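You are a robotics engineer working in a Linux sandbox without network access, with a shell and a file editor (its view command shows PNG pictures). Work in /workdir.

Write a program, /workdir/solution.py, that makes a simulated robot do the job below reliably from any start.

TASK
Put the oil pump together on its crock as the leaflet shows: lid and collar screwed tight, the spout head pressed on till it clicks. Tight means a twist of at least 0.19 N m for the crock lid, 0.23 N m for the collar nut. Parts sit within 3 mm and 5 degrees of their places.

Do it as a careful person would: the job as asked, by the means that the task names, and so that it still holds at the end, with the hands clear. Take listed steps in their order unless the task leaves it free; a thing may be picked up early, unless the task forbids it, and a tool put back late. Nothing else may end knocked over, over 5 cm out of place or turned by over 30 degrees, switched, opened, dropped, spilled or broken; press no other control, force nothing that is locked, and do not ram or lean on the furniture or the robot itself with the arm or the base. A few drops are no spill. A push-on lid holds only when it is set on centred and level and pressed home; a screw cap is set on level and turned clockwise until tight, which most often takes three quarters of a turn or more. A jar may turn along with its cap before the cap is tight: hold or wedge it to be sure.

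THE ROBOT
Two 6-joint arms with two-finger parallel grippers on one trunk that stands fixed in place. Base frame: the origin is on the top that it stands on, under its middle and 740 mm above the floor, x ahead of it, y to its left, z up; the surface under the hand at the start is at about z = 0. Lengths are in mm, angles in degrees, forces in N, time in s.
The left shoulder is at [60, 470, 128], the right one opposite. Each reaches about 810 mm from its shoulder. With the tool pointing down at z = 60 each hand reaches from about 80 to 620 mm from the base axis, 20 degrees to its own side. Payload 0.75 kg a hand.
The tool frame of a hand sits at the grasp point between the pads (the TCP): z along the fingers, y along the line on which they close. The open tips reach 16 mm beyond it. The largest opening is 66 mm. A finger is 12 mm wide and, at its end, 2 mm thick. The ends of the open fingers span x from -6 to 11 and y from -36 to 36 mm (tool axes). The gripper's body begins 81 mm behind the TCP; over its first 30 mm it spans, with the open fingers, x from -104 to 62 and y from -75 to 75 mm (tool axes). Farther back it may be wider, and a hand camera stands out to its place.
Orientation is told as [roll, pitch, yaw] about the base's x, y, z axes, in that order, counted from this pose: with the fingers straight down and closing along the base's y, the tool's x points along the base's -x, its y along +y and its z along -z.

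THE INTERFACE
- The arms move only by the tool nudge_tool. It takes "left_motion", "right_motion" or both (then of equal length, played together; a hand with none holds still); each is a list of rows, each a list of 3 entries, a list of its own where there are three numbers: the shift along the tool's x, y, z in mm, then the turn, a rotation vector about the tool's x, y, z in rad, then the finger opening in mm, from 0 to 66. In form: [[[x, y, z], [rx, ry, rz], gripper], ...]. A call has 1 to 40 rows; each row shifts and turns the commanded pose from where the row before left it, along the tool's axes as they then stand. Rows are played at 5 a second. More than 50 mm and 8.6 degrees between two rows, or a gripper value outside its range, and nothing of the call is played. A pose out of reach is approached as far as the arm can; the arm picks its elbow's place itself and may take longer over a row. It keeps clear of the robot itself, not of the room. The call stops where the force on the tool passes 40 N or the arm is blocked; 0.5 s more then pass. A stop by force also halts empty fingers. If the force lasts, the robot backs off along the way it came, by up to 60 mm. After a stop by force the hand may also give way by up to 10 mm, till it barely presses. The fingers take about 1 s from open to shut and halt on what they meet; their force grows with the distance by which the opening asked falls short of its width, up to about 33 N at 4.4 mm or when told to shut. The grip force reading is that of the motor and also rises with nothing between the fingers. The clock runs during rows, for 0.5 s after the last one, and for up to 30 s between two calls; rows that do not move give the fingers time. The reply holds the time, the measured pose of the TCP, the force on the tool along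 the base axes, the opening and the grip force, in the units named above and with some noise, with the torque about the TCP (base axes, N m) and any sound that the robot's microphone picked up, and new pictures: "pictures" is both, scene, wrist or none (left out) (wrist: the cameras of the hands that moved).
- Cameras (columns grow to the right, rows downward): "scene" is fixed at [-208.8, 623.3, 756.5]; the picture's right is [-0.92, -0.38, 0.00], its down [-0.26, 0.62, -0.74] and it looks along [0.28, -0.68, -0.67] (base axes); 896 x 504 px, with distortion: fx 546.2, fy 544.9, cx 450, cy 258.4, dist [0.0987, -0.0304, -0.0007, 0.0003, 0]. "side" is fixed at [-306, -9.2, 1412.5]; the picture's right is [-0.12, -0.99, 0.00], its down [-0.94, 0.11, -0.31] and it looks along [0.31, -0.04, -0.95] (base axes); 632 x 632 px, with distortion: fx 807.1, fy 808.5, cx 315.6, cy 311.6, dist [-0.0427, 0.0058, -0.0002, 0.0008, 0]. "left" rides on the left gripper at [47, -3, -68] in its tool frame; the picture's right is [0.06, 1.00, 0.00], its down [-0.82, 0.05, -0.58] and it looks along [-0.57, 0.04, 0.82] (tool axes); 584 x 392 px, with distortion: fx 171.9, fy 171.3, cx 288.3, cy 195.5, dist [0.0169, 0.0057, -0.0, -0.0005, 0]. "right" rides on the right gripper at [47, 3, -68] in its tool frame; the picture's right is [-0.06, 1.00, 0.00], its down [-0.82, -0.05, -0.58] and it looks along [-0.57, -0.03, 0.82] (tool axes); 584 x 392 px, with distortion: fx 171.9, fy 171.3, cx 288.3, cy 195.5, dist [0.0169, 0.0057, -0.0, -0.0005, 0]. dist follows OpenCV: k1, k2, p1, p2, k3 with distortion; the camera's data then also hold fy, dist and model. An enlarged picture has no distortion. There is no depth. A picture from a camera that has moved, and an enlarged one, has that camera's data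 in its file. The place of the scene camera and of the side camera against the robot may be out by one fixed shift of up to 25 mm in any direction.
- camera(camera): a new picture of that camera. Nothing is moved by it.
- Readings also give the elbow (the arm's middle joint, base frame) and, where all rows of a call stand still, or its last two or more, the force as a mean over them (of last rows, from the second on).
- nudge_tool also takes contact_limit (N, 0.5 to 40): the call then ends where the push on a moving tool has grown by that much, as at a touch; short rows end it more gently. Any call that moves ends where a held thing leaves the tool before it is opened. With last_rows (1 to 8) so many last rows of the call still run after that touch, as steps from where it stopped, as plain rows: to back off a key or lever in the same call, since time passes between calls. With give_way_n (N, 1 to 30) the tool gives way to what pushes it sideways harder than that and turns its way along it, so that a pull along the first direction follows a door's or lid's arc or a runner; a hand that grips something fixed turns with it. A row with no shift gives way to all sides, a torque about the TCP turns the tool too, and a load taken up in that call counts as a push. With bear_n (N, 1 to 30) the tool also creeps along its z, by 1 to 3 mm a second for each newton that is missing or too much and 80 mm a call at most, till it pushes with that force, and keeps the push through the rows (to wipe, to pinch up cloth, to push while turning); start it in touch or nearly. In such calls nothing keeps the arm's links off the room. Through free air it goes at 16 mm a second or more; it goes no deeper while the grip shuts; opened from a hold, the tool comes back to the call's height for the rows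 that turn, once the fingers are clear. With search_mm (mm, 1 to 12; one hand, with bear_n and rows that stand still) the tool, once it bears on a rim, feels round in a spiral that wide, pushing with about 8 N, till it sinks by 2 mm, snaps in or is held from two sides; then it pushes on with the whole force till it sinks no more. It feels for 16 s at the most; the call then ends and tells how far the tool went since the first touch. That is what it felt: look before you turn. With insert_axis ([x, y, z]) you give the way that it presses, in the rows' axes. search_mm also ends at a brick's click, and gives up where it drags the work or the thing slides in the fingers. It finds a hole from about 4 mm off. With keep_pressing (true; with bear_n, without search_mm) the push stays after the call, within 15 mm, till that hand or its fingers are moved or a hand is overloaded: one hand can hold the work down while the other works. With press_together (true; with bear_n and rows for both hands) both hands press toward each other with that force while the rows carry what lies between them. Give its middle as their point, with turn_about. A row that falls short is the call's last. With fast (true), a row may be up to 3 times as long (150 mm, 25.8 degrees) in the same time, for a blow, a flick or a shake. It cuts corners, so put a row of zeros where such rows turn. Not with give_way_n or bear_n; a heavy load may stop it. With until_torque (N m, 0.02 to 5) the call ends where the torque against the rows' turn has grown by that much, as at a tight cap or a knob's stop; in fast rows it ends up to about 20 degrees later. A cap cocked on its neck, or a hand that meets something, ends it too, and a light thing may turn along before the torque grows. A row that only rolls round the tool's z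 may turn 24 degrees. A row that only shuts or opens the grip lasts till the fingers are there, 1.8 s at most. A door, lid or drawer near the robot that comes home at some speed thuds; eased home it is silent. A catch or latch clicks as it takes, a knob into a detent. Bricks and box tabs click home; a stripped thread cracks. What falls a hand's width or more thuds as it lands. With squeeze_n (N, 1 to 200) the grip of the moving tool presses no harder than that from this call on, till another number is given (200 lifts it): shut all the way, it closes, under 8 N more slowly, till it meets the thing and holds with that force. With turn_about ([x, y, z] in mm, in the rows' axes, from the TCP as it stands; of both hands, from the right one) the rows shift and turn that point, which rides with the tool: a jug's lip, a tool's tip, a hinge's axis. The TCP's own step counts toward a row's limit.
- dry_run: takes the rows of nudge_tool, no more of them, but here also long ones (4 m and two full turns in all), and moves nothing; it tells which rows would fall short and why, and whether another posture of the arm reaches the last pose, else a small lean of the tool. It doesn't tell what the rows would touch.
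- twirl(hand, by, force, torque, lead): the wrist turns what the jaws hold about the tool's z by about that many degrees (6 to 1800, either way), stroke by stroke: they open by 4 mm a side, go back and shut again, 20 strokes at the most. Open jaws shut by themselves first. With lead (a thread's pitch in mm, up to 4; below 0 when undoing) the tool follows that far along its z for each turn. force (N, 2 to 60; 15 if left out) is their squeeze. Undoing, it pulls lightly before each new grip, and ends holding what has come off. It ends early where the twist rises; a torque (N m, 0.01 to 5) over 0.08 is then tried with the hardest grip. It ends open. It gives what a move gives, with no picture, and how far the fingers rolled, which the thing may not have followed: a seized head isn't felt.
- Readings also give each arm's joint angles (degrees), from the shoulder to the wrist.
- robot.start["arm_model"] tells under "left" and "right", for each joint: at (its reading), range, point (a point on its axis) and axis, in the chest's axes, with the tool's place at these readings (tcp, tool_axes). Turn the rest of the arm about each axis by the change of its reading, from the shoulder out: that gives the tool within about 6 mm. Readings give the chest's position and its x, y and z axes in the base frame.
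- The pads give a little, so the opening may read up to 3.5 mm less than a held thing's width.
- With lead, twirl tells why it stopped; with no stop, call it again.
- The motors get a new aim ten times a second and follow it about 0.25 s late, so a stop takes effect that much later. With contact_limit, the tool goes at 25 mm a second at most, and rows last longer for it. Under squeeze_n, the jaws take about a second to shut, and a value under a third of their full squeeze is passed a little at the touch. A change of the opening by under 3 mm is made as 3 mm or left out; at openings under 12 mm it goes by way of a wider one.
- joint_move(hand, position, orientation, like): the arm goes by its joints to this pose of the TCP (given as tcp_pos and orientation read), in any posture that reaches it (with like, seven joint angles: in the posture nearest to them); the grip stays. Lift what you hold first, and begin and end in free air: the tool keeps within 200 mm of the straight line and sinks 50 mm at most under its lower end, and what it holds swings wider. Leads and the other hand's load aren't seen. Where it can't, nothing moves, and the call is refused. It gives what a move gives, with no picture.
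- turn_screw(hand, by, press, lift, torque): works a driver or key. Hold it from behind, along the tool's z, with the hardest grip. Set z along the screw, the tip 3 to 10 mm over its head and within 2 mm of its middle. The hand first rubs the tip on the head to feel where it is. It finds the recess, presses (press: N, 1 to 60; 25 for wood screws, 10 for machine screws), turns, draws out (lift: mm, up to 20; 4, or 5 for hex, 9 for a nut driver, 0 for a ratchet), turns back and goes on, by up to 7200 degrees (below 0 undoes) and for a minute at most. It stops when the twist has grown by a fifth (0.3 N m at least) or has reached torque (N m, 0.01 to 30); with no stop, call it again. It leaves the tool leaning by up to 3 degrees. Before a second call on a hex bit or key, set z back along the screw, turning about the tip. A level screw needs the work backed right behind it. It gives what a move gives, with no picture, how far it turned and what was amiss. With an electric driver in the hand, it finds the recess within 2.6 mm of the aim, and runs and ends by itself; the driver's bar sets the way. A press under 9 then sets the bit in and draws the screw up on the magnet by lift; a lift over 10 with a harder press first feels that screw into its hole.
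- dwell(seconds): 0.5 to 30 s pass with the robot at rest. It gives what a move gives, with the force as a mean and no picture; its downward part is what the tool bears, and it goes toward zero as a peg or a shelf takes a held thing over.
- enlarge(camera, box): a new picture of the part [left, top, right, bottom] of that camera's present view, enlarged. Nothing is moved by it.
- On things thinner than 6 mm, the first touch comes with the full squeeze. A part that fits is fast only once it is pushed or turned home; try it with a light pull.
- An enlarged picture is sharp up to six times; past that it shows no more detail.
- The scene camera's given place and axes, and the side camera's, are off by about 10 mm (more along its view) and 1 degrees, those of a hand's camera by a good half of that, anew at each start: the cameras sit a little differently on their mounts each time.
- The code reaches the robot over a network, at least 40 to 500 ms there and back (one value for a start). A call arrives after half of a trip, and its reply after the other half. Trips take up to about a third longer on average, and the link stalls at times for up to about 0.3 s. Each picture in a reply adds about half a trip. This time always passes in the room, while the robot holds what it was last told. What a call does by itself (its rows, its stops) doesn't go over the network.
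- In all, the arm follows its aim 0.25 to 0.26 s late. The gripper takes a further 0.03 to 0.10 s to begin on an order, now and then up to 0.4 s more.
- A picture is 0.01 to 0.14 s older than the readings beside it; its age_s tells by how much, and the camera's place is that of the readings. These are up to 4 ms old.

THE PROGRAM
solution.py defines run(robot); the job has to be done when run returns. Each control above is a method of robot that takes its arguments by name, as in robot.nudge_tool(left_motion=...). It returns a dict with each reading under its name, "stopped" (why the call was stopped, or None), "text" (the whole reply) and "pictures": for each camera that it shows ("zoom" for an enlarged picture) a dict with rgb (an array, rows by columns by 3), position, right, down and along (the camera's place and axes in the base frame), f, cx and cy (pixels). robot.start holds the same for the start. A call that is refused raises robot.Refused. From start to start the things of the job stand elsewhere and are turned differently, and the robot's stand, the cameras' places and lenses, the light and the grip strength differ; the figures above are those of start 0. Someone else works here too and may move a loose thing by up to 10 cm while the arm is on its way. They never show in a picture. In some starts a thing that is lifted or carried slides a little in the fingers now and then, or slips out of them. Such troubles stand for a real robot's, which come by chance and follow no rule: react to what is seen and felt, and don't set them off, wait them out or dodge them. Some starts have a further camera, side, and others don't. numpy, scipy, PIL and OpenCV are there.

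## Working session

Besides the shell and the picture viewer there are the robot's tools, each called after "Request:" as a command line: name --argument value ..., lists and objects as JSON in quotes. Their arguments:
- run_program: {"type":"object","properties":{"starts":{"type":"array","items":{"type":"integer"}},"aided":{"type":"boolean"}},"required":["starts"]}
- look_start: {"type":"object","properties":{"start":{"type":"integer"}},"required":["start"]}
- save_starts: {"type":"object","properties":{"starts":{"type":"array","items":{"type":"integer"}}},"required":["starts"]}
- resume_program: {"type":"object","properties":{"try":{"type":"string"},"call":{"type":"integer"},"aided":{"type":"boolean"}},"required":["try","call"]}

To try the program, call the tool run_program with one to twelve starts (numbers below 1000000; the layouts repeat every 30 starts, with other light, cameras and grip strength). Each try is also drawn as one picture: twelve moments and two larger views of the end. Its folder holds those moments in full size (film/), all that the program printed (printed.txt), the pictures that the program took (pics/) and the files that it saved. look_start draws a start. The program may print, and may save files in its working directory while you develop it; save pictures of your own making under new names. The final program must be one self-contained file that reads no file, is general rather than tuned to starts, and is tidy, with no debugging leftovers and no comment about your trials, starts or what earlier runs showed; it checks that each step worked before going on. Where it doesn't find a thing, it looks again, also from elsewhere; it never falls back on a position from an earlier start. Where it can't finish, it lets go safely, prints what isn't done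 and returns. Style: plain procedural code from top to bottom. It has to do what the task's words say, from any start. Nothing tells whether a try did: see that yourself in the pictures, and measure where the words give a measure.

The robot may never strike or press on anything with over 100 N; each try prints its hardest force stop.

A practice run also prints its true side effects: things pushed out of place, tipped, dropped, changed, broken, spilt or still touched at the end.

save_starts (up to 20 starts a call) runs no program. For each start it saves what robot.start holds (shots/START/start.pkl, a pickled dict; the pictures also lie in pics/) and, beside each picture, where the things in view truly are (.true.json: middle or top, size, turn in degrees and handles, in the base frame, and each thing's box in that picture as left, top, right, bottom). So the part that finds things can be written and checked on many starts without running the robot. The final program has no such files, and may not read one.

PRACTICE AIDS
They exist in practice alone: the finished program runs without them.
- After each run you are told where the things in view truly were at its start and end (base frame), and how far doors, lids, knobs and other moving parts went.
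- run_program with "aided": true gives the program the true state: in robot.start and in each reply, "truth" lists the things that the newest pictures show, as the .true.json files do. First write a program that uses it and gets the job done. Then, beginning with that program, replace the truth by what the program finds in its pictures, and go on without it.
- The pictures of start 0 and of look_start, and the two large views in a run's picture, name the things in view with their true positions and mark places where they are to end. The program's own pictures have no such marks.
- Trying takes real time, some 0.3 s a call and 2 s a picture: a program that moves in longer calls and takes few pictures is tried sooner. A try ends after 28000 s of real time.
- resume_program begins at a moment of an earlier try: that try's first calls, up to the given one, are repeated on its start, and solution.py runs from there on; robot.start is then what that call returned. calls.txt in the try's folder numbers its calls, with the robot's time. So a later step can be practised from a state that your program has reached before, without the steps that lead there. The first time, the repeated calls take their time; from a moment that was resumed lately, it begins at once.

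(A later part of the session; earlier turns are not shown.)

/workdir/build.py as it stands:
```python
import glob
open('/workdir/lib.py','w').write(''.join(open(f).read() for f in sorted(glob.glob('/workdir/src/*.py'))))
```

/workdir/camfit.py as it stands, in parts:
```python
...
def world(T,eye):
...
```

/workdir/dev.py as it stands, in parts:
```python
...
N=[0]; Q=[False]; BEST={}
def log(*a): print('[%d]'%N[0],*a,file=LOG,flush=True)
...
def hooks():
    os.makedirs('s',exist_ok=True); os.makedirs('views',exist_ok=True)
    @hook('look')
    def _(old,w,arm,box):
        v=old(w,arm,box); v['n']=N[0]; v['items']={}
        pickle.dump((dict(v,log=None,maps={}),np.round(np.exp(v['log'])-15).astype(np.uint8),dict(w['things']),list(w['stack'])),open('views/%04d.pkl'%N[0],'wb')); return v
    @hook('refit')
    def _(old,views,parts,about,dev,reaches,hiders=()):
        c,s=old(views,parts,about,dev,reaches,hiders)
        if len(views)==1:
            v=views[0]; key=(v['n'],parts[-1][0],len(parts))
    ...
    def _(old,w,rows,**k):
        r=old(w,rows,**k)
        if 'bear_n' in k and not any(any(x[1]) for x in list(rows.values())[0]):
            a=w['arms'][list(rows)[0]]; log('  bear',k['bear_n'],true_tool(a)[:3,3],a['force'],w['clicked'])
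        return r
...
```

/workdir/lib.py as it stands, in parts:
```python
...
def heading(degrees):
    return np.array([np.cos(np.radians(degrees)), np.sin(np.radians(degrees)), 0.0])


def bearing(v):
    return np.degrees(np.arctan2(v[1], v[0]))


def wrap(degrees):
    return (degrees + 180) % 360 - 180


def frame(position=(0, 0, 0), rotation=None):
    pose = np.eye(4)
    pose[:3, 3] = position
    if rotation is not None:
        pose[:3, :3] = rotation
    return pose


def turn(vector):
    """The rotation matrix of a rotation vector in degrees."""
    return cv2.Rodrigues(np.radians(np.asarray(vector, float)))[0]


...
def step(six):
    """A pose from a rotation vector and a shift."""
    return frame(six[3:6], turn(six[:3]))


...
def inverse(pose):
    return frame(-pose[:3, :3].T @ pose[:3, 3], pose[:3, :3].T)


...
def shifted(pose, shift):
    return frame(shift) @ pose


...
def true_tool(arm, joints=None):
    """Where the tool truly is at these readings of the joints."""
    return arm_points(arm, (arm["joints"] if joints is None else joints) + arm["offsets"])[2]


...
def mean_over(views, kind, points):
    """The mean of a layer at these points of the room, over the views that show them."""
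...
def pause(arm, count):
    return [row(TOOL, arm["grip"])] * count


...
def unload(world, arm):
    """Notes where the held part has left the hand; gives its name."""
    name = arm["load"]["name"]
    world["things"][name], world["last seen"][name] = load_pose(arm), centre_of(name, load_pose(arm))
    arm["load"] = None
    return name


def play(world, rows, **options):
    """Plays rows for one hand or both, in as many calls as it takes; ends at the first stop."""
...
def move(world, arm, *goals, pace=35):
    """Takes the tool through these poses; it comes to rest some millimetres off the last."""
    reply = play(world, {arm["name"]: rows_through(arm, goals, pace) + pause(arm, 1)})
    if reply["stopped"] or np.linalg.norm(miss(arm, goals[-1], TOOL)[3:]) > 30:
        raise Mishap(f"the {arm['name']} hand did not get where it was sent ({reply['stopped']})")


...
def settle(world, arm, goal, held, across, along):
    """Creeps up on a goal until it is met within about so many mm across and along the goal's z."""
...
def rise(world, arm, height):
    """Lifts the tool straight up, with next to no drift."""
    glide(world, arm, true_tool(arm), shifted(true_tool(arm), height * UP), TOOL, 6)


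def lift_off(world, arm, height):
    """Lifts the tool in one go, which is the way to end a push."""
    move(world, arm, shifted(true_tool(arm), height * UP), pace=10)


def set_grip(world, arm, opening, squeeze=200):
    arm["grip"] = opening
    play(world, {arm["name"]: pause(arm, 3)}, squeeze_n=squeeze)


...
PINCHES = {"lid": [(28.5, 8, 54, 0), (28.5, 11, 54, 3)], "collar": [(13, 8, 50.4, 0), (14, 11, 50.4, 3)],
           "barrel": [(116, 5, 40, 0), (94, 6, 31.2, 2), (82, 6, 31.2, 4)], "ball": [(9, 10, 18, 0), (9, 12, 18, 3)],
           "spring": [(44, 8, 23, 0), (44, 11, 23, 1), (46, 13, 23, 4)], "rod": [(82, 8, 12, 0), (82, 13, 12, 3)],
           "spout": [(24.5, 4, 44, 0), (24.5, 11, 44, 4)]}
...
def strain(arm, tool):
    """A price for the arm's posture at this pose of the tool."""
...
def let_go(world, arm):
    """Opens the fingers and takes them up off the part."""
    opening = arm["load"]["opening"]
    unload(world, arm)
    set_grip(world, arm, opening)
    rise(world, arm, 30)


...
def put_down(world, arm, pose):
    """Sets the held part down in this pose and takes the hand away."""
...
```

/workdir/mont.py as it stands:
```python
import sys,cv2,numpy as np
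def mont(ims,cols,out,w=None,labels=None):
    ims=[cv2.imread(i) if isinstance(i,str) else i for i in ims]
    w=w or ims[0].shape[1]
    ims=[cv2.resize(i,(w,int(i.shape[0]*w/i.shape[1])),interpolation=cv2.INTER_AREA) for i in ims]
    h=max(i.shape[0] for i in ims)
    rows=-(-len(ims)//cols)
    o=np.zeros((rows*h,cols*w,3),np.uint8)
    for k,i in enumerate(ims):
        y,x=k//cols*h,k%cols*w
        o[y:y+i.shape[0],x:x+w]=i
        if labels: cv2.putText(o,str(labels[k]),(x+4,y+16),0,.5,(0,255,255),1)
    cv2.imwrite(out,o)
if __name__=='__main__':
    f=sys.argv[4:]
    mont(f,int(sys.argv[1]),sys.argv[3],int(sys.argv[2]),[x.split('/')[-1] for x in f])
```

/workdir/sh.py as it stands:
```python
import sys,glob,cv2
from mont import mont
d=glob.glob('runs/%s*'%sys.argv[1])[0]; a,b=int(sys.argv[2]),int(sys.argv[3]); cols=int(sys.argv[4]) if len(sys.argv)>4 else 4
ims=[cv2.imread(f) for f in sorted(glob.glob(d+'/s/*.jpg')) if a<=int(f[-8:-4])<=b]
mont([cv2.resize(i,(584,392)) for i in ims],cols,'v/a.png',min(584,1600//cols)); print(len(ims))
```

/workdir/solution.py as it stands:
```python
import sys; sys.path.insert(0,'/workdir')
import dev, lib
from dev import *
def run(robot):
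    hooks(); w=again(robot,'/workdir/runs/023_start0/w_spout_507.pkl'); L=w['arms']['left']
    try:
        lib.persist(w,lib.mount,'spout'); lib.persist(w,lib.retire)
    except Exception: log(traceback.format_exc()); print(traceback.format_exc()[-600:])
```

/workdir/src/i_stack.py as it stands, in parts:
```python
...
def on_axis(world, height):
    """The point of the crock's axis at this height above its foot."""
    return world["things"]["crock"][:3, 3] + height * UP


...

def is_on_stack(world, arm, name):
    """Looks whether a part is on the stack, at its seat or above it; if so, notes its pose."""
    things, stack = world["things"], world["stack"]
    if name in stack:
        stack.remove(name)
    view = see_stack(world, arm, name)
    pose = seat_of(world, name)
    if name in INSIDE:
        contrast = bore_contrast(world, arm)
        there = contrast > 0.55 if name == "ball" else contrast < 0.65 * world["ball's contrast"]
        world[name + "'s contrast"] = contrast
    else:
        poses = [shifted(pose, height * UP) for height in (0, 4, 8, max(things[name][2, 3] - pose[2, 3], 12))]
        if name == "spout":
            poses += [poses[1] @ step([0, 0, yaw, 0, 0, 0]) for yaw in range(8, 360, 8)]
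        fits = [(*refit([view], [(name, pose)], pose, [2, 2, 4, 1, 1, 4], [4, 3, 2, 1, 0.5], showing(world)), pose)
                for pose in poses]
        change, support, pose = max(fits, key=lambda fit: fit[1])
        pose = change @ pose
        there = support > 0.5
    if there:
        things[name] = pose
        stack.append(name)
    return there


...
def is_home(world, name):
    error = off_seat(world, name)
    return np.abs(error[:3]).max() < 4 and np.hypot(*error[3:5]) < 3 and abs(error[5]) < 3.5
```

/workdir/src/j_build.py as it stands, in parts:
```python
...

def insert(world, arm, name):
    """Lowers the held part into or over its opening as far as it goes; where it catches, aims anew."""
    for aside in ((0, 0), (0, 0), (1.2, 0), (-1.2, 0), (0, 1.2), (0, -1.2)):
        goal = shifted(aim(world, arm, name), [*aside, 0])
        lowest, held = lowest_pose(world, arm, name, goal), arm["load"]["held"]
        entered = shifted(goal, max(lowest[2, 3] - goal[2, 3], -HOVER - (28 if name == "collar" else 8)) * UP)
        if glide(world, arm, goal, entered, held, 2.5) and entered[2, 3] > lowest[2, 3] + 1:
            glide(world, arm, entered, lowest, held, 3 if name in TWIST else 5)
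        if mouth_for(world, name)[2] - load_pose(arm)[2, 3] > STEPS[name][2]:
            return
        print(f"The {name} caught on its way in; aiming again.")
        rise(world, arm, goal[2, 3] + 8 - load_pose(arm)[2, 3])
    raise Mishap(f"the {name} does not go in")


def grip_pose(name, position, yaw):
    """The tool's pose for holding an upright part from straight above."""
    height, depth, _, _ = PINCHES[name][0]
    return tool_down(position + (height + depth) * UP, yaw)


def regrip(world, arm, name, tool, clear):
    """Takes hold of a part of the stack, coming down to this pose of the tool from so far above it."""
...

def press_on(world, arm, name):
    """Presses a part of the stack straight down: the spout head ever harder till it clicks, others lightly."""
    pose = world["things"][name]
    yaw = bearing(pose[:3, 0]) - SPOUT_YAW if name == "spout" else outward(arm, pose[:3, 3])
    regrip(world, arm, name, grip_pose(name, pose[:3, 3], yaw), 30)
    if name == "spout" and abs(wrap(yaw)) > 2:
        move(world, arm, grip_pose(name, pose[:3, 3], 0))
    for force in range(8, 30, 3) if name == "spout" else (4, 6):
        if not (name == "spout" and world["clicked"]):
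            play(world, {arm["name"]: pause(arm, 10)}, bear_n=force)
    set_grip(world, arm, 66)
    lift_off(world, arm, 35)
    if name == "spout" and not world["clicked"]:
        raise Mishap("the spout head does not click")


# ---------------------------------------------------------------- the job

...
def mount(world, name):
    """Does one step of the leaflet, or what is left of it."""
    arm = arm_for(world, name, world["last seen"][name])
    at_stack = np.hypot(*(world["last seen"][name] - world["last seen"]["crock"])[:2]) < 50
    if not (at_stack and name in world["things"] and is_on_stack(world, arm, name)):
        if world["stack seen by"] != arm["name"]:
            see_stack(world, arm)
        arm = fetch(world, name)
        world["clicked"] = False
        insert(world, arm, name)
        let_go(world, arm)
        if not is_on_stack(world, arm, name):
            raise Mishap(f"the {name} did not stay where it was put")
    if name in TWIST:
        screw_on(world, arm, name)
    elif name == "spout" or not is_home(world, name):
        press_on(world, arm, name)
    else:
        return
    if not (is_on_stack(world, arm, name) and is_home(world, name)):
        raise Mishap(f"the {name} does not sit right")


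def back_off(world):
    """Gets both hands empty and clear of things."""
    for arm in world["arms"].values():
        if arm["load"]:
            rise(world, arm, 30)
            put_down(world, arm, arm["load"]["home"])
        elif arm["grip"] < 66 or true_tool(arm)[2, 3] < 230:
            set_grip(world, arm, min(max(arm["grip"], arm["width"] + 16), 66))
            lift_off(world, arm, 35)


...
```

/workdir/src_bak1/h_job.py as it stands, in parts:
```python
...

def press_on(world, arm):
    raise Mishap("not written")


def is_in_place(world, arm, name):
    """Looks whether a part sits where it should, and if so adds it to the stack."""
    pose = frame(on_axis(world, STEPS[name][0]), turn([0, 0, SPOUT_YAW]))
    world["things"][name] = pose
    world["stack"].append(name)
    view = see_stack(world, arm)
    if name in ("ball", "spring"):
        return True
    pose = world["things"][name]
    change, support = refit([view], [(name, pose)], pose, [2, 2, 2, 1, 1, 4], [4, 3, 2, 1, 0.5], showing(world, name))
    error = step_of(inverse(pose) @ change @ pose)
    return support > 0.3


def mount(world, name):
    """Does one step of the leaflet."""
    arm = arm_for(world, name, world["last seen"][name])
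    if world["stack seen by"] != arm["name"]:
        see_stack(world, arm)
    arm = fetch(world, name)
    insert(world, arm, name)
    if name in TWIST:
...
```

```bash
cd /workdir && cut -c1-220 runs/025_start0/trace.txt; python sh.py 025_start0 500 700 4
```

```text
[507] KEPT w_spout_507
[507] ===== spout
[509]   fit spout [-3.8 -0.3 -0.1  0.  -3.2 -0.4] 0.86 at [ 53.3 276.9   7.8]
[509]   score spout 1 1.26 [ 53.3 276.9   7.8] tilt 4
[510] plan spout price 8.0 direct True lean 12 tilt 10 24.5 66 [ 84.8 -13.1 145.2   6.3  54.2  31.3] 1.9s
[512]   fit spout [ 2.9  0.2 -0.4 -0.7  1.3  1.7] 0.89 at [ 52.5 279.    9.4]
[512]   score spout 1 1.24 [ 52.5 279.    9.4] tilt 1
[514]   settle 2 [ -1.1   1.5 -16.3] -> [ 0.4 -0.4  0.  -0.3  0.6 -2.1]
[520]   glide True 76->45 now 45.1 lag [-0.7  0.5 -0.9  0.2  0.3  0.1] lat 0.8 Fz [4, 5, 5, 4, 4, 4]
[523]   glide True 45->37 now 37.7 lag [-0.3 -0.1  0.6] lat 1.5 Fz [4, 4, 5]
[523]   settle 0 [-0.6  0.4 -0.6] -> [ 0.1  0.3 -0.3 -0.6  0.4 -0.6]
[524]   grip 0 -> 42.1 32.9
[528]   glide True 37->61 now 61.0 lag [-0.6  1.3  0.1 -0.1] lat 1.0 Fz [-5, -9, -10, -9]
[530]   settle 1 [-0.5  3.5  2.9] -> [-0.8 -0.8 -0.7  0.5  1.6  1.3]
[531]   fit spout [ -5.4 -13.7  -3.2   2.5  -0.3  -0.5] 0.72 at [220.6   1.4 218.8]
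[531]   fit crock+lid+barrel+rod+collar [ 0.   0.  -0.   0.   1.  -0.8] 0.77 at [192.8 -22.1 132.3]
[531]   fit rod [-0.6  0.4  0.  -0.5 -0.4  0.9] 0.81 at [192.7 -22.2 106.4]
[541]   settle 10 [-27.4 -24.3  10.1] -> [-1.6 -0.  -1.4 -1.  -0.5  0.7]
[542]   fit spout [-0.2 -0.7 -0.   0.1  0.1 -0.2] 0.74 at [194.  -21.9 209.3]
[543]   settle 1 [-1.1 -0.8  0.8] -> [-1.1 -0.1 -1.3 -0.2  0.2  1.2]
[549]   glide False 208->193 now 201.2 lag [ 0.9 -0.   0.4  2.6  5.1  7.7] lat 0.8 Fz [5, 4, 3, 6, 13, -1]
[552]   glide True 227->242 now 238.6 lag [4.1 1.  3.6] lat 1.4 Fz [-1, -6, -6]
[554]   settle 1 [-1.9  2.8  0.8] -> [-0.6 -0.2 -0.6  0.3  1.  -0.6]
[555]   fit spout [ 0.5 -1.   0.1  0.   0.  -0.1] 0.74 at [220.7  -3.8 216. ]
[555]   fit crock+lid+barrel+rod+collar [ 0.   0.  -0.  -0.3  0.2  0.9] 0.81 at [192.5 -21.9 133.2]
[555]   fit rod [ 0.1  0.  -0.  -0.   0.2 -0. ] 0.74 at [192.4 -22.2 107.3]
[559]   settle 4 [-28.1 -18.6   6.5] -> [-0.3 -0.2  0.1  0.9  0.1 -2.2]
[560]   fit spout [-0.2  0.5 -0.1 -0.1 -0.   0.1] 0.74 at [191.8 -22.8 207.1]
[564]   settle 4 [ 1.1  0.2 -2.3] -> [ 0.   0.1  0.1 -0.1  0.6  0.1]
[570]   glide True 209->194 now 196.0 lag [-0.  -0.5 -0.4  0.1  1.6  1.7] lat 1.8 Fz [4, 0, 5, 4, 3, 8]
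[571]   glide True 194->191 now 193.1 lag [1.8] lat 1.0 Fz [7]
[572]   grip 66 -> 66.0 0.1
[577]   glide True 217->247 now 248.0 lag [ 3.2  2.2 -1.7 -1.7 -1. ] lat 1.3 Fz [-4, -5, -6, -6, -5]
[579]   fit crock+lid+barrel+rod+collar [-0.   0.  -0.   0.  -1.3 -0. ] 0.74 at [192.5 -23.1 133.2]
[579]   fit spout [ 2.   5.4  0.7 -0.  -0.4  6.5] 0.84 at [192.5 -22.9 193.7]
[579]   fit spout [ 2.   5.4  0.7 -0.  -0.4  2.5] 0.84 at [192.5 -22.9 193.7]
[579]   fit spout [ 4.6 -3.1 15.2 -0.4 -0.   2.4] 0.85 at [192.4 -22.9 193.6]
[579]   fit spout [ 4.  -3.9  3.3 -0.4  0.1  2.4] 0.86 at [192.4 -22.9 193.6]
[579]   fit spout [ 3.7 -4.2 -4.7 -0.3  0.1  2.4] 0.86 at [192.4 -22.9 193.6]
[579]   on_stack spout True [ -2.   -5.2 115.2  -0.1   0.3   6.4]
[579]   truth spout [157.0, -21.0, 206.0] yaw -90.0 tilt 6 [184.0, 228.0] {}
[580]   settle 0 [-0.1 -0.1 -2.8] -> [-0.   0.   0.  -0.1 -0.1 -2.8]
[590]   glide True 252->222 now 225.5 lag [-11.3  -2.2   6.5   2.8   0.1   1.8   1.2   2.1   2.4   3.3] lat 2.5 Fz [4, 4, 1, -4, 7, 5, 8, 8, 8, 9]
[592]   settle 2 [-0.2 -0.4 -3.3] -> [ 0.3 -1.6 -0.1 -0.4 -0.3 -1. ]
[593]   grip 0 -> 42.6 32.9
[595]   bear 8 [193.8 -21.2 225.7] [  4.5 -14.8  14.2] False
[596]   bear 11 [193.7 -21.3 225.5] [  3.4 -12.5  17.6] False
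[597]   bear 14 [193.6 -20.8 225.4] [  3.5 -10.5  20.9] False
[598]   bear 17 [193.3 -20.8 225.3] [ 2.6 -9.6 25.8] False
[599]   bear 20 [193.3 -20.8 225. ] [ 2.4 -9.4 28.8] False
[600]   bear 23 [193.4 -20.4 224.5] [-0.3 -2.8 28.2] False
[601]   bear 26 [193.6 -20.4 224.4] [ 0.7 -3.4 33.2] False
[602]    !! stopped in row 3 (left hand): the force on the tool passed its limit at 40 N (the readings are from after the stop); the commanded pose is now the measured one stops so far: 1, the hardest at 40 N | stopped i
[602]   bear 29 [194.  -20.5 224.3] [ 0.8 -3.4  4.1] False
[603]   grip 66 -> 65.5 0.1
[604]   EXC Mishap('the spout head does not click')
[604]   truth spout [201.0, 5.0, 207.0] yaw 155.0 tilt 2 [189.0, 225.0] {}
[604]   truth crock [188.0, -21.0, 54.0] yaw -92.0 tilt 0 [0.0, 108.0] {}
[604] KEPT w_spout_604
[604] ===== spout
[606]   fit crock+lid+barrel+rod+collar [-0.  -0.  -0.   0.3 -0.1  0.1] 0.72 at [192.8 -23.2 133.4]
[606]   fit spout [ 1.6 -0.8 -0.3 -0.1  0.1  5.9] 0.64 at [192.9 -23.5 193.3]
[606]   fit spout [ 1.2 -1.2  4.7 -0.1  0.1  1.9] 0.72 at [192.9 -23.4 193.3]
[606]   fit spout [-0.5 -1.6  3.   0.   0.2  1.9] 0.74 at [192.9 -23.5 193.2]
[606]   fit spout [-0.7 -1.6  0.5  0.1  0.1  1.9] 0.75 at [192.9 -23.4 193.3]
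[606]   fit spout [-0.9 -1.5 -2.   0.1  0.2  1.9] 0.76 at [192.9 -23.5 193.3]
[606]   fit spout [-1.1 -1.3  3.4  0.1  0.1  1.9] 0.77 at [192.9 -23.5 193.3]
[606]   fit spout [-1.2 -1.2 -4.6  0.1  0.1  1.9] 0.77 at [192.9 -23.5 193.3]
[606]   fit spout [-1.3 -1.1 -9.8  0.2  0.1  1.9] 0.77 at [193.  -23.5 193.3]
[606]   fit spout [ 0.   2.   5.3 -0.1 -0.2  1.8] 0.80 at [192.9 -23.6 193.2]
[606]   on_stack spout True [  -1.7    0.9 -114.7    0.1   -0.2    5.8]
[606]   truth spout [201.0, 5.0, 207.0] yaw 155.0 tilt 2 [189.0, 225.0] {}
[608]   settle 1 [ 2.  -1.5 -6.3] -> [ 0.  -0.   0.3 -0.6  0.1 -0.1]
[618]   glide True 252->222 now 225.3 lag [-3.9  4.4 -9.7 -4.5 -1.7  1.3  2.1  5.4  1.2  3.6] lat 1.7 Fz [4, -2, 1, 0, 6, 7, 8, 8, 7, 9]
[621]   settle 3 [-0.3 -0.2 -3.6] -> [ 1.1  1.3  0.1  0.2 -0.6 -1.1]
[622]   grip 0 -> 42.4 32.7
[624]   bear 8 [192.2 -22.5 221.5] [  3.  -12.6  10.8] False
[625]   bear 11 [192.2 -22.3 220.6] [  2.2 -13.4  18.3] False
[626]   bear 14 [192.4 -22.5 220.5] [ 1.4 -7.7 19.2] False
[627]   bear 17 [192.3 -22.4 220.3] [ 1.7 -8.5 25.7] False
[628]   bear 20 [192.6 -22.4 220.1] [-2.5  8.4 16.1] False
[629]    !! None heard: snap | stops so far: 1, the hardest at 40 N
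[629]   bear 23 [192.8 -22.6 215.6] [ 1.9 -9.2 30.6] True
[630]   grip 66 -> 66.0 0.0
[633]   fit crock+lid+barrel+rod+collar [-0.   0.  -0.  -0.1 -0.  -0.1] 0.77 at [192.7 -23.2 133.3]
[633]   fit spout [ 1.4  0.9  0.5 -0.7 -0.1 -0.3] 0.78 at [193.4 -23.3 187. ]
[633]   fit spout [-0.1 -1.6 -9.5  0.2  0.5 -4.3] 0.78 at [193.3 -23.4 187. ]
[633]   on_stack spout True [ -1.5  -0.6 110.5   0.6   0.1  -0.3]
[633]   truth spout [159.0, -21.0, 201.0] yaw -90.0 tilt 2 [184.0, 219.0] {}
[633]   EXC Mishap('the spout does not sit right')
[633]   truth spout [159.0, -21.0, 201.0] yaw -90.0 tilt 2 [184.0, 219.0] {}
[633]   truth crock [188.0, -21.0, 54.0] yaw -92.0 tilt 0 [0.0, 108.0] {}
[633] KEPT w_spout_633
[633] ===== spout
[635]   fit crock+lid+barrel+rod+collar [-0.   0.  -0.  -0.1 -0.1 -0.2] 0.74 at [192.6 -23.3 133.1]
[635]   fit spout [ 1.4  0.9  0.6 -0.7 -0.2 -0.2] 0.80 at [193.3 -23.3 186.9]
[635]   fit spout [ 1.4  0.9  0.6 -0.8 -0.2 -4.2] 0.80 at [193.3 -23.3 186.9]
[635]   fit spout [ 1.3  1.   8.6 -0.7 -0.3 -4.2] 0.80 at [193.3 -23.3 186.9]
[635]   on_stack spout True [-1.4 -0.9  0.6  0.7  0.2 -0.2]
[635]   truth spout [159.0, -21.0, 201.0] yaw -90.0 tilt 2 [184.0, 219.0] {}
[637]   settle 1 [  1.    2.4 -17.4] -> [-0.3  0.1  0.1  0.8  0.3 -3. ]
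[647]   glide True 245->215 now 217.8 lag [ 0.1 -5.4  0.7  1.1  1.   1.1  2.1  2.2  2.2  2.4] lat 1.8 Fz [-7, 8, 7, 9, 10, 9, 9, 9, 8, 8]
[648]   settle 1 [-0.   0.1 -2.4] -> [-0.8  0.3 -0.   0.1 -0.2  0.8]
[649]   grip 0 -> 42.4 33.2
[650]   grip 66 -> 66.0 0.1
[653]   fit crock+lid+barrel+rod+collar [-0.   0.   0.  -0.   0.   0.2] 0.78 at [192.6 -23.2 133.3]
[653]   fit spout [ 1.2  0.8  0.5 -0.5  0.  -0.3] 0.80 at [193.  -23.5 187. ]
[653]   on_stack spout True [-1.2 -0.8  0.5  0.5 -0.  -0.3]
[653]   truth spout [158.0, -22.0, 202.0] yaw -90.0 tilt 1 [184.0, 219.0] {}
[653]   truth spout [158.0, -22.0, 202.0] yaw -90.0 tilt 1 [184.0, 219.0] {}
[653]   truth crock [188.0, -21.0, 54.0] yaw -92.0 tilt 0 [0.0, 108.0] {}
11
```

View /workdir/v/a.png

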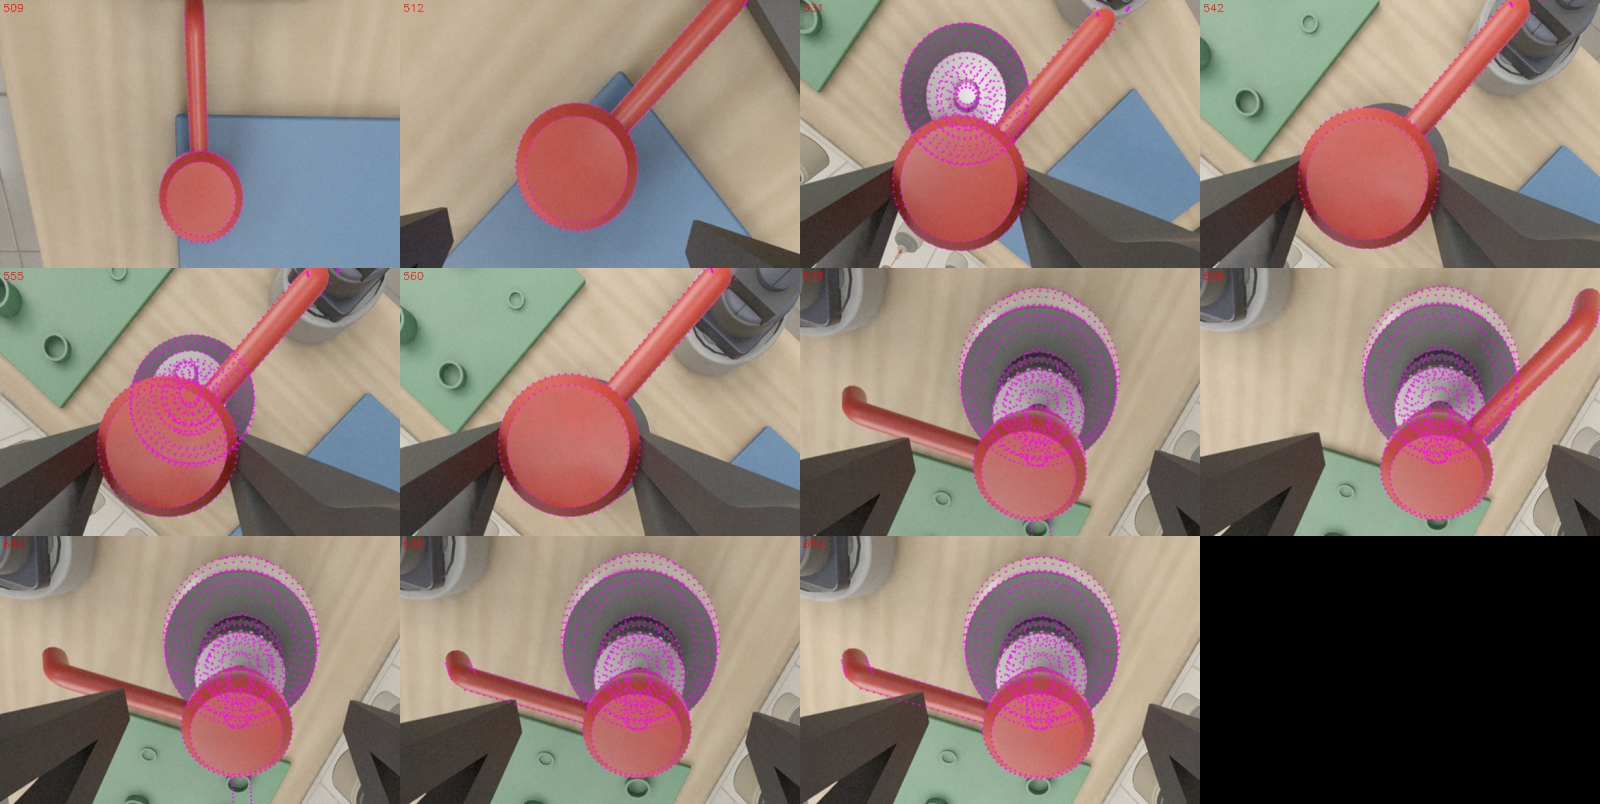

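```bash
cd /workdir && python - <<'E'
def sub(path,old,new,count=1):
    s=open(path).read(); assert old in s,(path,old); open(path,'w').write(s.replace(old,new,count))
sub('src/i_stack.py','''        poses = [shifted(pose, height * UP) for height in (0, 4, 8, max(things[name][2, 3] - pose[2, 3], 12))]
        if name == "spout":
            poses += [poses[1] @ step([0, 0, yaw, 0, 0, 0]) for yaw in range(8, 360, 8)]
''','''        pose = turned_to_tube(view, pose) if name == "spout" else pose
        poses = [shifted(pose, height * UP) for height in (0, 4, 8, max(things[name][2, 3] - pose[2, 3], 12))]
''')
sub('src/i_stack.py','''def is_on_stack(''','''def turned_to_tube(view, pose):
    """The pose of an upright spout head, turned to where the view shows its red tube."""
    ways = np.array([heading(degrees) for degrees in range(0, 360, 2)])
    spokes = pose[:3, 3] + 26 * UP + ways[:, None] * np.arange(34, 68, 3)[:, None]
    return frame(pose[:3, 3], turn([0, 0, bearing(mean_over([view], "red", spokes).mean(1) ** 4 @ ways)]))


def is_on_stack(''')
sub('src/i_stack.py','''    return np.abs(error[:3]).max() < 4 and np.hypot(*error[3:5]) < 3 and abs(error[5]) < 3.5
''','''    height = 1.5 if name == "spout" and not world["clicked"] else 3.5
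    return np.abs(error[:3]).max() < 4 and np.hypot(*error[3:5]) < 3 and abs(error[5]) < height
''')
s=open('src/j_build.py').read()
a=s.index('def press_on'); b=s.index('# ---------------------------------------------------------------- the job')
s=s[:a]+'''def press_on(world, arm):
    """Presses the held part straight down and lets go: the spout head ever harder till it clicks, others lightly."""
    for force in range(8, 27, 3) if arm["load"]["name"] == "spout" else (4, 6):
        if not world["clicked"]:
            play(world, {arm["name"]: pause(arm, 10)}, bear_n=force, insert_axis=(-true_tool(arm)[2, :3]).tolist())
    unload(world, arm)
    set_grip(world, arm, 66)
    lift_off(world, arm, 35)


def set_straight(world, arm, name):
    """Takes hold of a part that sits badly on the stack and sets it straight."""
    pose = world["things"][name]
    yaw = SPOUT_YAW if name == "spout" else bearing(pose[:3, 0])
    grip = min((grip_pose(name, np.zeros(3), spin) for spin in (0, 180)), key=lambda grip: strain(arm, pose @ grip))
    regrip(world, arm, name, pose @ grip, 30)
    straight = frame(np.r_[on_axis(world, 0)[:2], pose[2, 3]], turn([0, 0, yaw]))
    held = inverse(true_tool(arm)) @ pose
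    if abs(wrap(yaw - bearing(pose[:3, 0]))) > 10:
        move(world, arm, straight @ inverse(held))
    settle(world, arm, straight, held, 0.7, 2)
    arm["load"] = {"name": name, "held": held, "width": PINCHES[name][0][2]}


'''+s[b:]
s=s.replace('''        insert(world, arm, name)
        let_go(world, arm)
''','''        insert(world, arm, name)
        press_on(world, arm) if name == "spout" else let_go(world, arm)
''').replace('''        press_on(world, arm) if name == "spout" else let_go(world, arm)
''','''        if name == "spout":
            press_on(world, arm)
        else:
            let_go(world, arm)
''')
s=s.replace('''    elif name == "spout" or not is_home(world, name):
        press_on(world, arm, name)
    else:
        return
''','''    elif is_home(world, name):
        return
    else:
        set_straight(world, arm, name)
        press_on(world, arm)
''')
s=s.replace('''        if arm["load"]:
            rise(world, arm, 30)
            put_down(world, arm, arm["load"]["home"])
''','''        if arm["load"] and "home" in arm["load"]:
            rise(world, arm, 30)
            put_down(world, arm, arm["load"]["home"])
''')
open('src/j_build.py','w').write(s)
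E
grep -n "" src/j_build.py | sed -n 108,200p
```

```text
108:            twist, stopped = screw(world, arm, min(stroke_left(arm) - 12, 156), bear_n=5, until_torque=0.1)
109:            if not stopped:
110:                drags.append(twist)
111:            elif true_tool(arm)[2, 3] > tool[2, 3] - 7:
112:                tight = tighten(world, arm, np.clip(np.median(drags), 0.03, 0.12) + max(TWIST.values()) + 0.07)
113:        over -= PITCH[name] * (stroke - stroke_left(arm)) / 360
114:        set_grip(world, arm, 66)
115:        lift_off(world, arm, 35 if tight else 12)
116:        if tight:
117:            return
118:    raise Mishap(f"the {name} does not get tight")
119:
120:
121:def press_on(world, arm):
122:    """Presses the held part straight down and lets go: the spout head ever harder till it clicks, others lightly."""
123:    for force in range(8, 27, 3) if arm["load"]["name"] == "spout" else (4, 6):
124:        if not world["clicked"]:
125:            play(world, {arm["name"]: pause(arm, 10)}, bear_n=force, insert_axis=(-true_tool(arm)[2, :3]).tolist())
126:    unload(world, arm)
127:    set_grip(world, arm, 66)
128:    lift_off(world, arm, 35)
129:
130:
131:def set_straight(world, arm, name):
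132:    """Takes hold of a part that sits badly on the stack and sets it straight."""
133:    pose = world["things"][name]
134:    yaw = SPOUT_YAW if name == "spout" else bearing(pose[:3, 0])
135:    grip = min((grip_pose(name, np.zeros(3), spin) for spin in (0, 180)), key=lambda grip: strain(arm, pose @ grip))
136:    regrip(world, arm, name, pose @ grip, 30)
137:    straight = frame(np.r_[on_axis(world, 0)[:2], pose[2, 3]], turn([0, 0, yaw]))
138:    held = inverse(true_tool(arm)) @ pose
139:    if abs(wrap(yaw - bearing(pose[:3, 0]))) > 10:
140:        move(world, arm, straight @ inverse(held))
141:    settle(world, arm, straight, held, 0.7, 2)
142:    arm["load"] = {"name": name, "held": held, "width": PINCHES[name][0][2]}
143:
144:
145:# ---------------------------------------------------------------- the job
146:
147:def explore(world):
148:    """Calibrates the arms and makes a first map of the table."""
149:    views = survey(world)
150:    calibrate(world, views)
151:    balance_colours(world, views)
152:    things = world["things"]
153:    middle = (things["blue"][:3, 3] + things["green"][:3, 3]) / 2
154:    things["leaflet"] = search(world, views, "leaflet", middle + [170, 0, 0], 200, {})[0]
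155:    things["crock"] = search(world, views, "crock", middle, 200, {})[0]
156:    for hand, names in (("left", ON_BLUE), ("right", ON_GREEN)):
157:        maps = {}
158:        for name in names:
159:            things[name] = search(world, views_of(views, hand), name, things[BOARD_OF[hand]][:3, 3], 260, maps)[0]
160:    world["last seen"] = {name: centre_of(name, things[name]) for name in STEPS} | {"crock": middle}
161:
162:
163:def mount(world, name):
164:    """Does one step of the leaflet, or what is left of it."""
165:    arm = arm_for(world, name, world["last seen"][name])
166:    at_stack = np.hypot(*(world["last seen"][name] - world["last seen"]["crock"])[:2]) < 50
167:    if not (at_stack and name in world["things"] and is_on_stack(world, arm, name)):
168:        if world["stack seen by"] != arm["name"]:
169:            see_stack(world, arm)
170:        arm = fetch(world, name)
171:        world["clicked"] = False
172:        insert(world, arm, name)
173:        if name == "spout":
174:            press_on(world, arm)
175:        else:
176:            let_go(world, arm)
177:        if not is_on_stack(world, arm, name):
178:            raise Mishap(f"the {name} did not stay where it was put")
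179:    if name in TWIST:
180:        screw_on(world, arm, name)
181:    elif is_home(world, name):
182:        return
183:    else:
184:        set_straight(world, arm, name)
185:        press_on(world, arm)
186:    if not (is_on_stack(world, arm, name) and is_home(world, name)):
187:        raise Mishap(f"the {name} does not sit right")
188:
189:
190:def back_off(world):
191:    """Gets both hands empty and clear of things."""
192:    for arm in world["arms"].values():
193:        if arm["load"] and "home" in arm["load"]:
194:            rise(world, arm, 30)
195:            put_down(world, arm, arm["load"]["home"])
196:        elif arm["grip"] < 66 or true_tool(arm)[2, 3] < 230:
197:            set_grip(world, arm, min(max(arm["grip"], arm["width"] + 16), 66))
198:            lift_off(world, arm, 35)
199:
200:
```

```bash
cd /workdir && python - <<'E'
def sub(path,old,new,count=1):
    s=open(path).read(); assert old in s,(path,old); open(path,'w').write(s.replace(old,new,count))
p='src/j_build.py'
sub(p,'''def press_on(world, arm):
    """Presses the held part straight down and lets go: the spout head ever harder till it clicks, others lightly."""
    for force in range(8, 27, 3) if arm["load"]["name"] == "spout" else (4, 6):''','''def press_on(world, arm, name):
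    """Presses the gripped part straight down and lets go: the spout head ever harder till it clicks, others lightly."""
    for force in range(8, 27, 3) if name == "spout" else (4, 6):''')
sub(p,'''    unload(world, arm)
    set_grip(world, arm, 66)
''','''    set_grip(world, arm, 66)
''')
sub(p,'''    arm["load"] = {"name": name, "held": held, "width": PINCHES[name][0][2]}
''','')
sub(p,'''            press_on(world, arm)
''','''            press_on(world, arm, unload(world, arm))
''')
sub(p,'''        press_on(world, arm)
''','''        press_on(world, arm, name)
''')
sub(p,' and "home" in arm["load"]:',':')
s=open('dev.py').read()
s=s.replace("""        r=old(w,rows,**k)
        if 'bear_n' in k""","""        b={h:(w['arms'][h]['joints'].copy(),w['arms'][h]['read'].copy(),w['arms'][h]['lag'].copy()) for h in rows}
        r=old(w,rows,**k)
        pickle.dump((N[0],rows,k,b,{h:(w['arms'][h]['joints'].copy(),w['arms'][h]['read'].copy(),w['arms'][h]['force'].copy()) for h in rows},r['stopped']),PL); PL.flush()
        if 'bear_n' in k""")
s=s.replace("    os.makedirs('s',exist_ok=True); os.makedirs('views',exist_ok=True)\n","    os.makedirs('s',exist_ok=True); os.makedirs('views',exist_ok=True); PL=open('plays.pkl','wb')\n")
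open('dev.py','w').write(s)
E
python build.py
cat > full.py <<'E'
import sys; sys.path.insert(0,'/workdir')
import dev, lib
from dev import *
def run(robot):
    hooks()
    try: lib.run(robot)
    except Exception: log(traceback.format_exc()); print(traceback.format_exc()[-900:])
E
cp full.py solution.py
```

```text
(no output)
```

Request:
run_program --starts '[6,15,3,5]' --aided true

```text
start 6: the program ran to its end; ended at 318 s after 349 calls; force stops 0; side effects: none; picture: runs/026_start6/film.png
truly, at the start (base frame, mm): pump barrel middle [-23.0, -339.0, 15.0], turned -84.0 degrees; valve ball middle [136.0, -155.0, 9.0], turned -104.0 degrees; pump spring middle [63.0, -150.0, 11.0], turned 7.0 degrees; piston rod middle [115.0, -307.0, 56.0], turned -84.0 degrees; crock lid middle [175.0, 123.0, 30.0], turned 108.0 degrees; collar nut middle [82.0, 238.0, 19.0], turned -81.0 degrees; spout head middle [228.0, 364.0, 17.0], turned 72.0 degrees; oil pump leaflet middle [436.0, -57.0, 133.0], turned -89.0 degrees; stoneware crock middle [187.0, -20.0, 54.0], turned -90.0 degrees; green drying board middle [160.0, -262.0, 15.0], turned -84.0 degrees; blue drying board middle [125.0, 227.0, 4.0], turned -86.0 degrees
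truly, at the end (base frame, mm): pump barrel middle [-23.0, -339.0, 15.0], turned -84.0 degrees; valve ball middle [136.0, -155.0, 9.0], turned -104.0 degrees; pump spring middle [63.0, -150.0, 11.0], turned 7.0 degrees; piston rod middle [115.0, -307.0, 56.0], turned -84.0 degrees; crock lid middle [188.0, -21.0, 117.0], turned 58.0 degrees; collar nut middle [82.0, 238.0, 19.0], turned -81.0 degrees; spout head middle [228.0, 364.0, 17.0], turned 72.0 degrees; green drying board middle [160.0, -262.0, 15.0], turned -84.0 degrees; blue drying board middle [125.0, 227.0, 4.0], turned -86.0 degrees; stoneware crock middle [188.0, -21.0, 54.0], turned -91.0 degrees; oil pump leaflet middle [436.0, -57.0, 133.0], turned -89.0 degrees; napkin middle [362.0, -571.0, 16.0], its own corners [[402.0, -603.0, 1.0], [350.0, -662.0, 16.0], [258.0, -541.0, 1.0], [460.0, -445.0, 1.0]], 34% lying open
Mishap: there is no room to grasp the barrel.
Mishap: there is no room to grasp the barrel.
Mishap: there is no room to grasp the barrel.
Mishap: there is no room to grasp the barrel.
Mishap: there is no room to grasp the barrel.
Mishap: there is no room to grasp the barrel.
Not done: barrel, ball, spring, rod, collar, spout.

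start 15: the program ran to its end; ended at 558 s after 442 calls; force stops 0; side effects: none; picture: runs/026_start15/film.png
truly, at the start (base frame, mm): pump barrel middle [270.0, -368.0, 60.0], turned -165.0 degrees; valve ball middle [74.0, -178.0, 17.0], turned -29.0 degrees; pump spring middle [232.0, -205.0, 34.0], turned -90.0 degrees; piston rod middle [117.0, -290.0, 56.0], turned -90.0 degrees; crock lid middle [213.0, 167.0, 31.0], turned 19.0 degrees; collar nut middle [32.0, 178.0, 17.0], turned -153.0 degrees; spout head middle [2.0, 305.0, 15.0], turned -131.0 degrees; oil pump leaflet middle [439.0, -17.0, 133.0], turned -95.0 degrees; stoneware crock middle [187.0, -20.0, 54.0], turned -90.0 degrees; green drying board middle [167.0, -250.0, 15.0], turned -90.0 degrees; blue drying board middle [169.0, 221.0, 4.0], turned -86.0 degrees
truly, at the end (base frame, mm): pump barrel middle [270.0, -368.0, 60.0], turned -165.0 degrees; valve ball middle [74.0, -178.0, 17.0], turned -29.0 degrees; pump spring middle [232.0, -205.0, 34.0], turned -90.0 degrees; piston rod middle [117.0, -290.0, 56.0], turned -90.0 degrees; crock lid middle [187.0, -20.0, 125.0], turned -72.0 degrees; collar nut middle [32.0, 178.0, 17.0], turned -153.0 degrees; spout head middle [2.0, 305.0, 15.0], turned -131.0 degrees; green drying board middle [167.0, -250.0, 15.0], turned -90.0 degrees; blue drying board middle [169.0, 221.0, 4.0], turned -86.0 degrees; stoneware crock middle [187.0, -20.0, 54.0], turned -90.0 degrees; napkin middle [362.0, -571.0, 16.0], its own corners [[403.0, -603.0, 1.0], [351.0, -662.0, 16.0], [258.0, -541.0, 1.0], [460.0, -445.0, 1.0]], 34% lying open; oil pump leaflet middle [439.0, -17.0, 133.0], turned -95.0 degrees
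Mishap: the crock is nowhere to be seen.
Mishap: the crock is nowhere to be seen.
Mishap: the crock is nowhere to be seen.
Mishap: the crock is nowhere to be seen.
Mishap: the crock is nowhere to be seen.
Mishap: the crock is nowhere to be seen.
Not done: lid, barrel, ball, spring, rod, collar, spout.

start 3: the program ran to its end; ended at 1243 s after 844 calls; force stops 0; side effects: none; picture: runs/026_start3/film.png
truly, at the start (base frame, mm): pump barrel middle [49.0, -223.0, 68.0], turned 72.0 degrees; valve ball middle [117.0, -205.0, 17.0], turned -90.0 degrees; pump spring middle [266.0, -180.0, 34.0], turned 40.0 degrees; piston rod middle [117.0, -290.0, 56.0], turned -90.0 degrees; crock lid middle [225.0, 186.0, 31.0], turned -170.0 degrees; collar nut middle [104.0, 88.0, 11.0], turned -90.0 degrees; spout head middle [4.0, 277.0, 17.0], turned -120.0 degrees; oil pump leaflet middle [439.0, 55.0, 133.0], turned -98.0 degrees; stoneware crock middle [187.0, -20.0, 54.0], turned -90.0 degrees; blue drying board middle [167.0, 220.0, 4.0], turned -90.0 degrees; green drying board middle [167.0, -250.0, 15.0], turned -90.0 degrees
truly, at the end (base frame, mm): pump barrel middle [188.0, -21.0, 88.0], turned 143.0 degrees; valve ball middle [188.0, -21.0, 40.0], turned -141.0 degrees; pump spring middle [187.0, -20.0, 78.0], turned 54.0 degrees; piston rod middle [188.0, -21.0, 152.0], turned -51.0 degrees; crock lid middle [187.0, -20.0, 117.0], turned 118.0 degrees; collar nut middle [104.0, 88.0, 11.0], turned -90.0 degrees; spout head middle [4.0, 277.0, 17.0], turned -120.0 degrees; green drying board middle [151.0, -245.0, 15.0], turned -87.0 degrees; blue drying board middle [167.0, 220.0, 4.0], turned -90.0 degrees; stoneware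 crock middle [187.0, -20.0, 54.0], turned -90.0 degrees; oil pump leaflet middle [439.0, 55.0, 133.0], turned -98.0 degrees; napkin middle [362.0, -571.0, 16.0], its own corners [[402.0, -603.0, 1.0], [350.0, -662.0, 16.0], [258.0, -541.0, 1.0], [460.0, -445.0, 1.0]], 34% lying open
Mishap: the crock is nowhere to be seen.
Mishap: the crock is nowhere to be seen.
Mishap: the fingers did not close on the ball.
Mishap: the rod does not sit right.
Mishap: the rod does not sit right.
Mishap: the crock is nowhere to be seen.
Mishap: the crock is nowhere to be seen.
Mishap: the crock is nowhere to be seen.
Mishap: the crock is nowhere to be seen.
Not done: rod, collar, spout.

start 5: the program ran to its end; ended at 397 s after 257 calls; force stops 0; side effects: none; picture: runs/026_start5/film.png
truly, at the start (base frame, mm): pump barrel middle [27.0, -328.0, 68.0], turned 167.0 degrees; valve ball middle [15.0, -154.0, 9.0], turned 102.0 degrees; pump spring middle [237.0, -151.0, 26.0], turned 72.0 degrees; piston rod middle [79.0, -298.0, 56.0], turned -92.0 degrees; crock lid middle [177.0, 220.0, 31.0], turned -90.0 degrees; collar nut middle [218.0, 107.0, 17.0], turned 53.0 degrees; spout head middle [6.0, 273.0, 25.0], turned -113.0 degrees; oil pump leaflet middle [378.0, 11.0, 133.0], turned -90.0 degrees; stoneware crock middle [137.0, -20.0, 54.0], turned -90.0 degrees; green drying board middle [130.0, -260.0, 15.0], turned -92.0 degrees; blue drying board middle [117.0, 220.0, 4.0], turned -90.0 degrees
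truly, at the end (base frame, mm): pump barrel middle [137.0, -20.0, 88.0], turned -141.0 degrees; valve ball middle [15.0, -154.0, 9.0], turned 102.0 degrees; pump spring middle [237.0, -151.0, 26.0], turned 72.0 degrees; piston rod middle [79.0, -298.0, 56.0], turned -92.0 degrees; crock lid middle [137.0, -20.0, 117.0], turned -51.0 degrees; collar nut middle [218.0, 107.0, 17.0], turned 53.0 degrees; spout head middle [6.0, 273.0, 25.0], turned -113.0 degrees; green drying board middle [130.0, -260.0, 15.0], turned -92.0 degrees; blue drying board middle [117.0, 220.0, 4.0], turned -90.0 degrees; napkin middle [312.0, -571.0, 16.0], its own corners [[352.0, -603.0, 1.0], [300.0, -662.0, 16.0], [208.0, -541.0, 1.0], [410.0, -445.0, 1.0]], 34% lying open; stoneware crock middle [137.0, -20.0, 54.0], turned -91.0 degrees; oil pump leaflet middle [378.0, 11.0, 133.0], turned -90.0 degrees
Mishap: the ball is no longer where it was.
Mishap: the ball is no longer where it was.
Mishap: the ball is no longer where it was.
Mishap: the ball is no longer where it was.
Mishap: the ball is no longer where it was.
Mishap: the ball is no longer where it was.
Not done: ball, spring, rod, collar, spout.
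```

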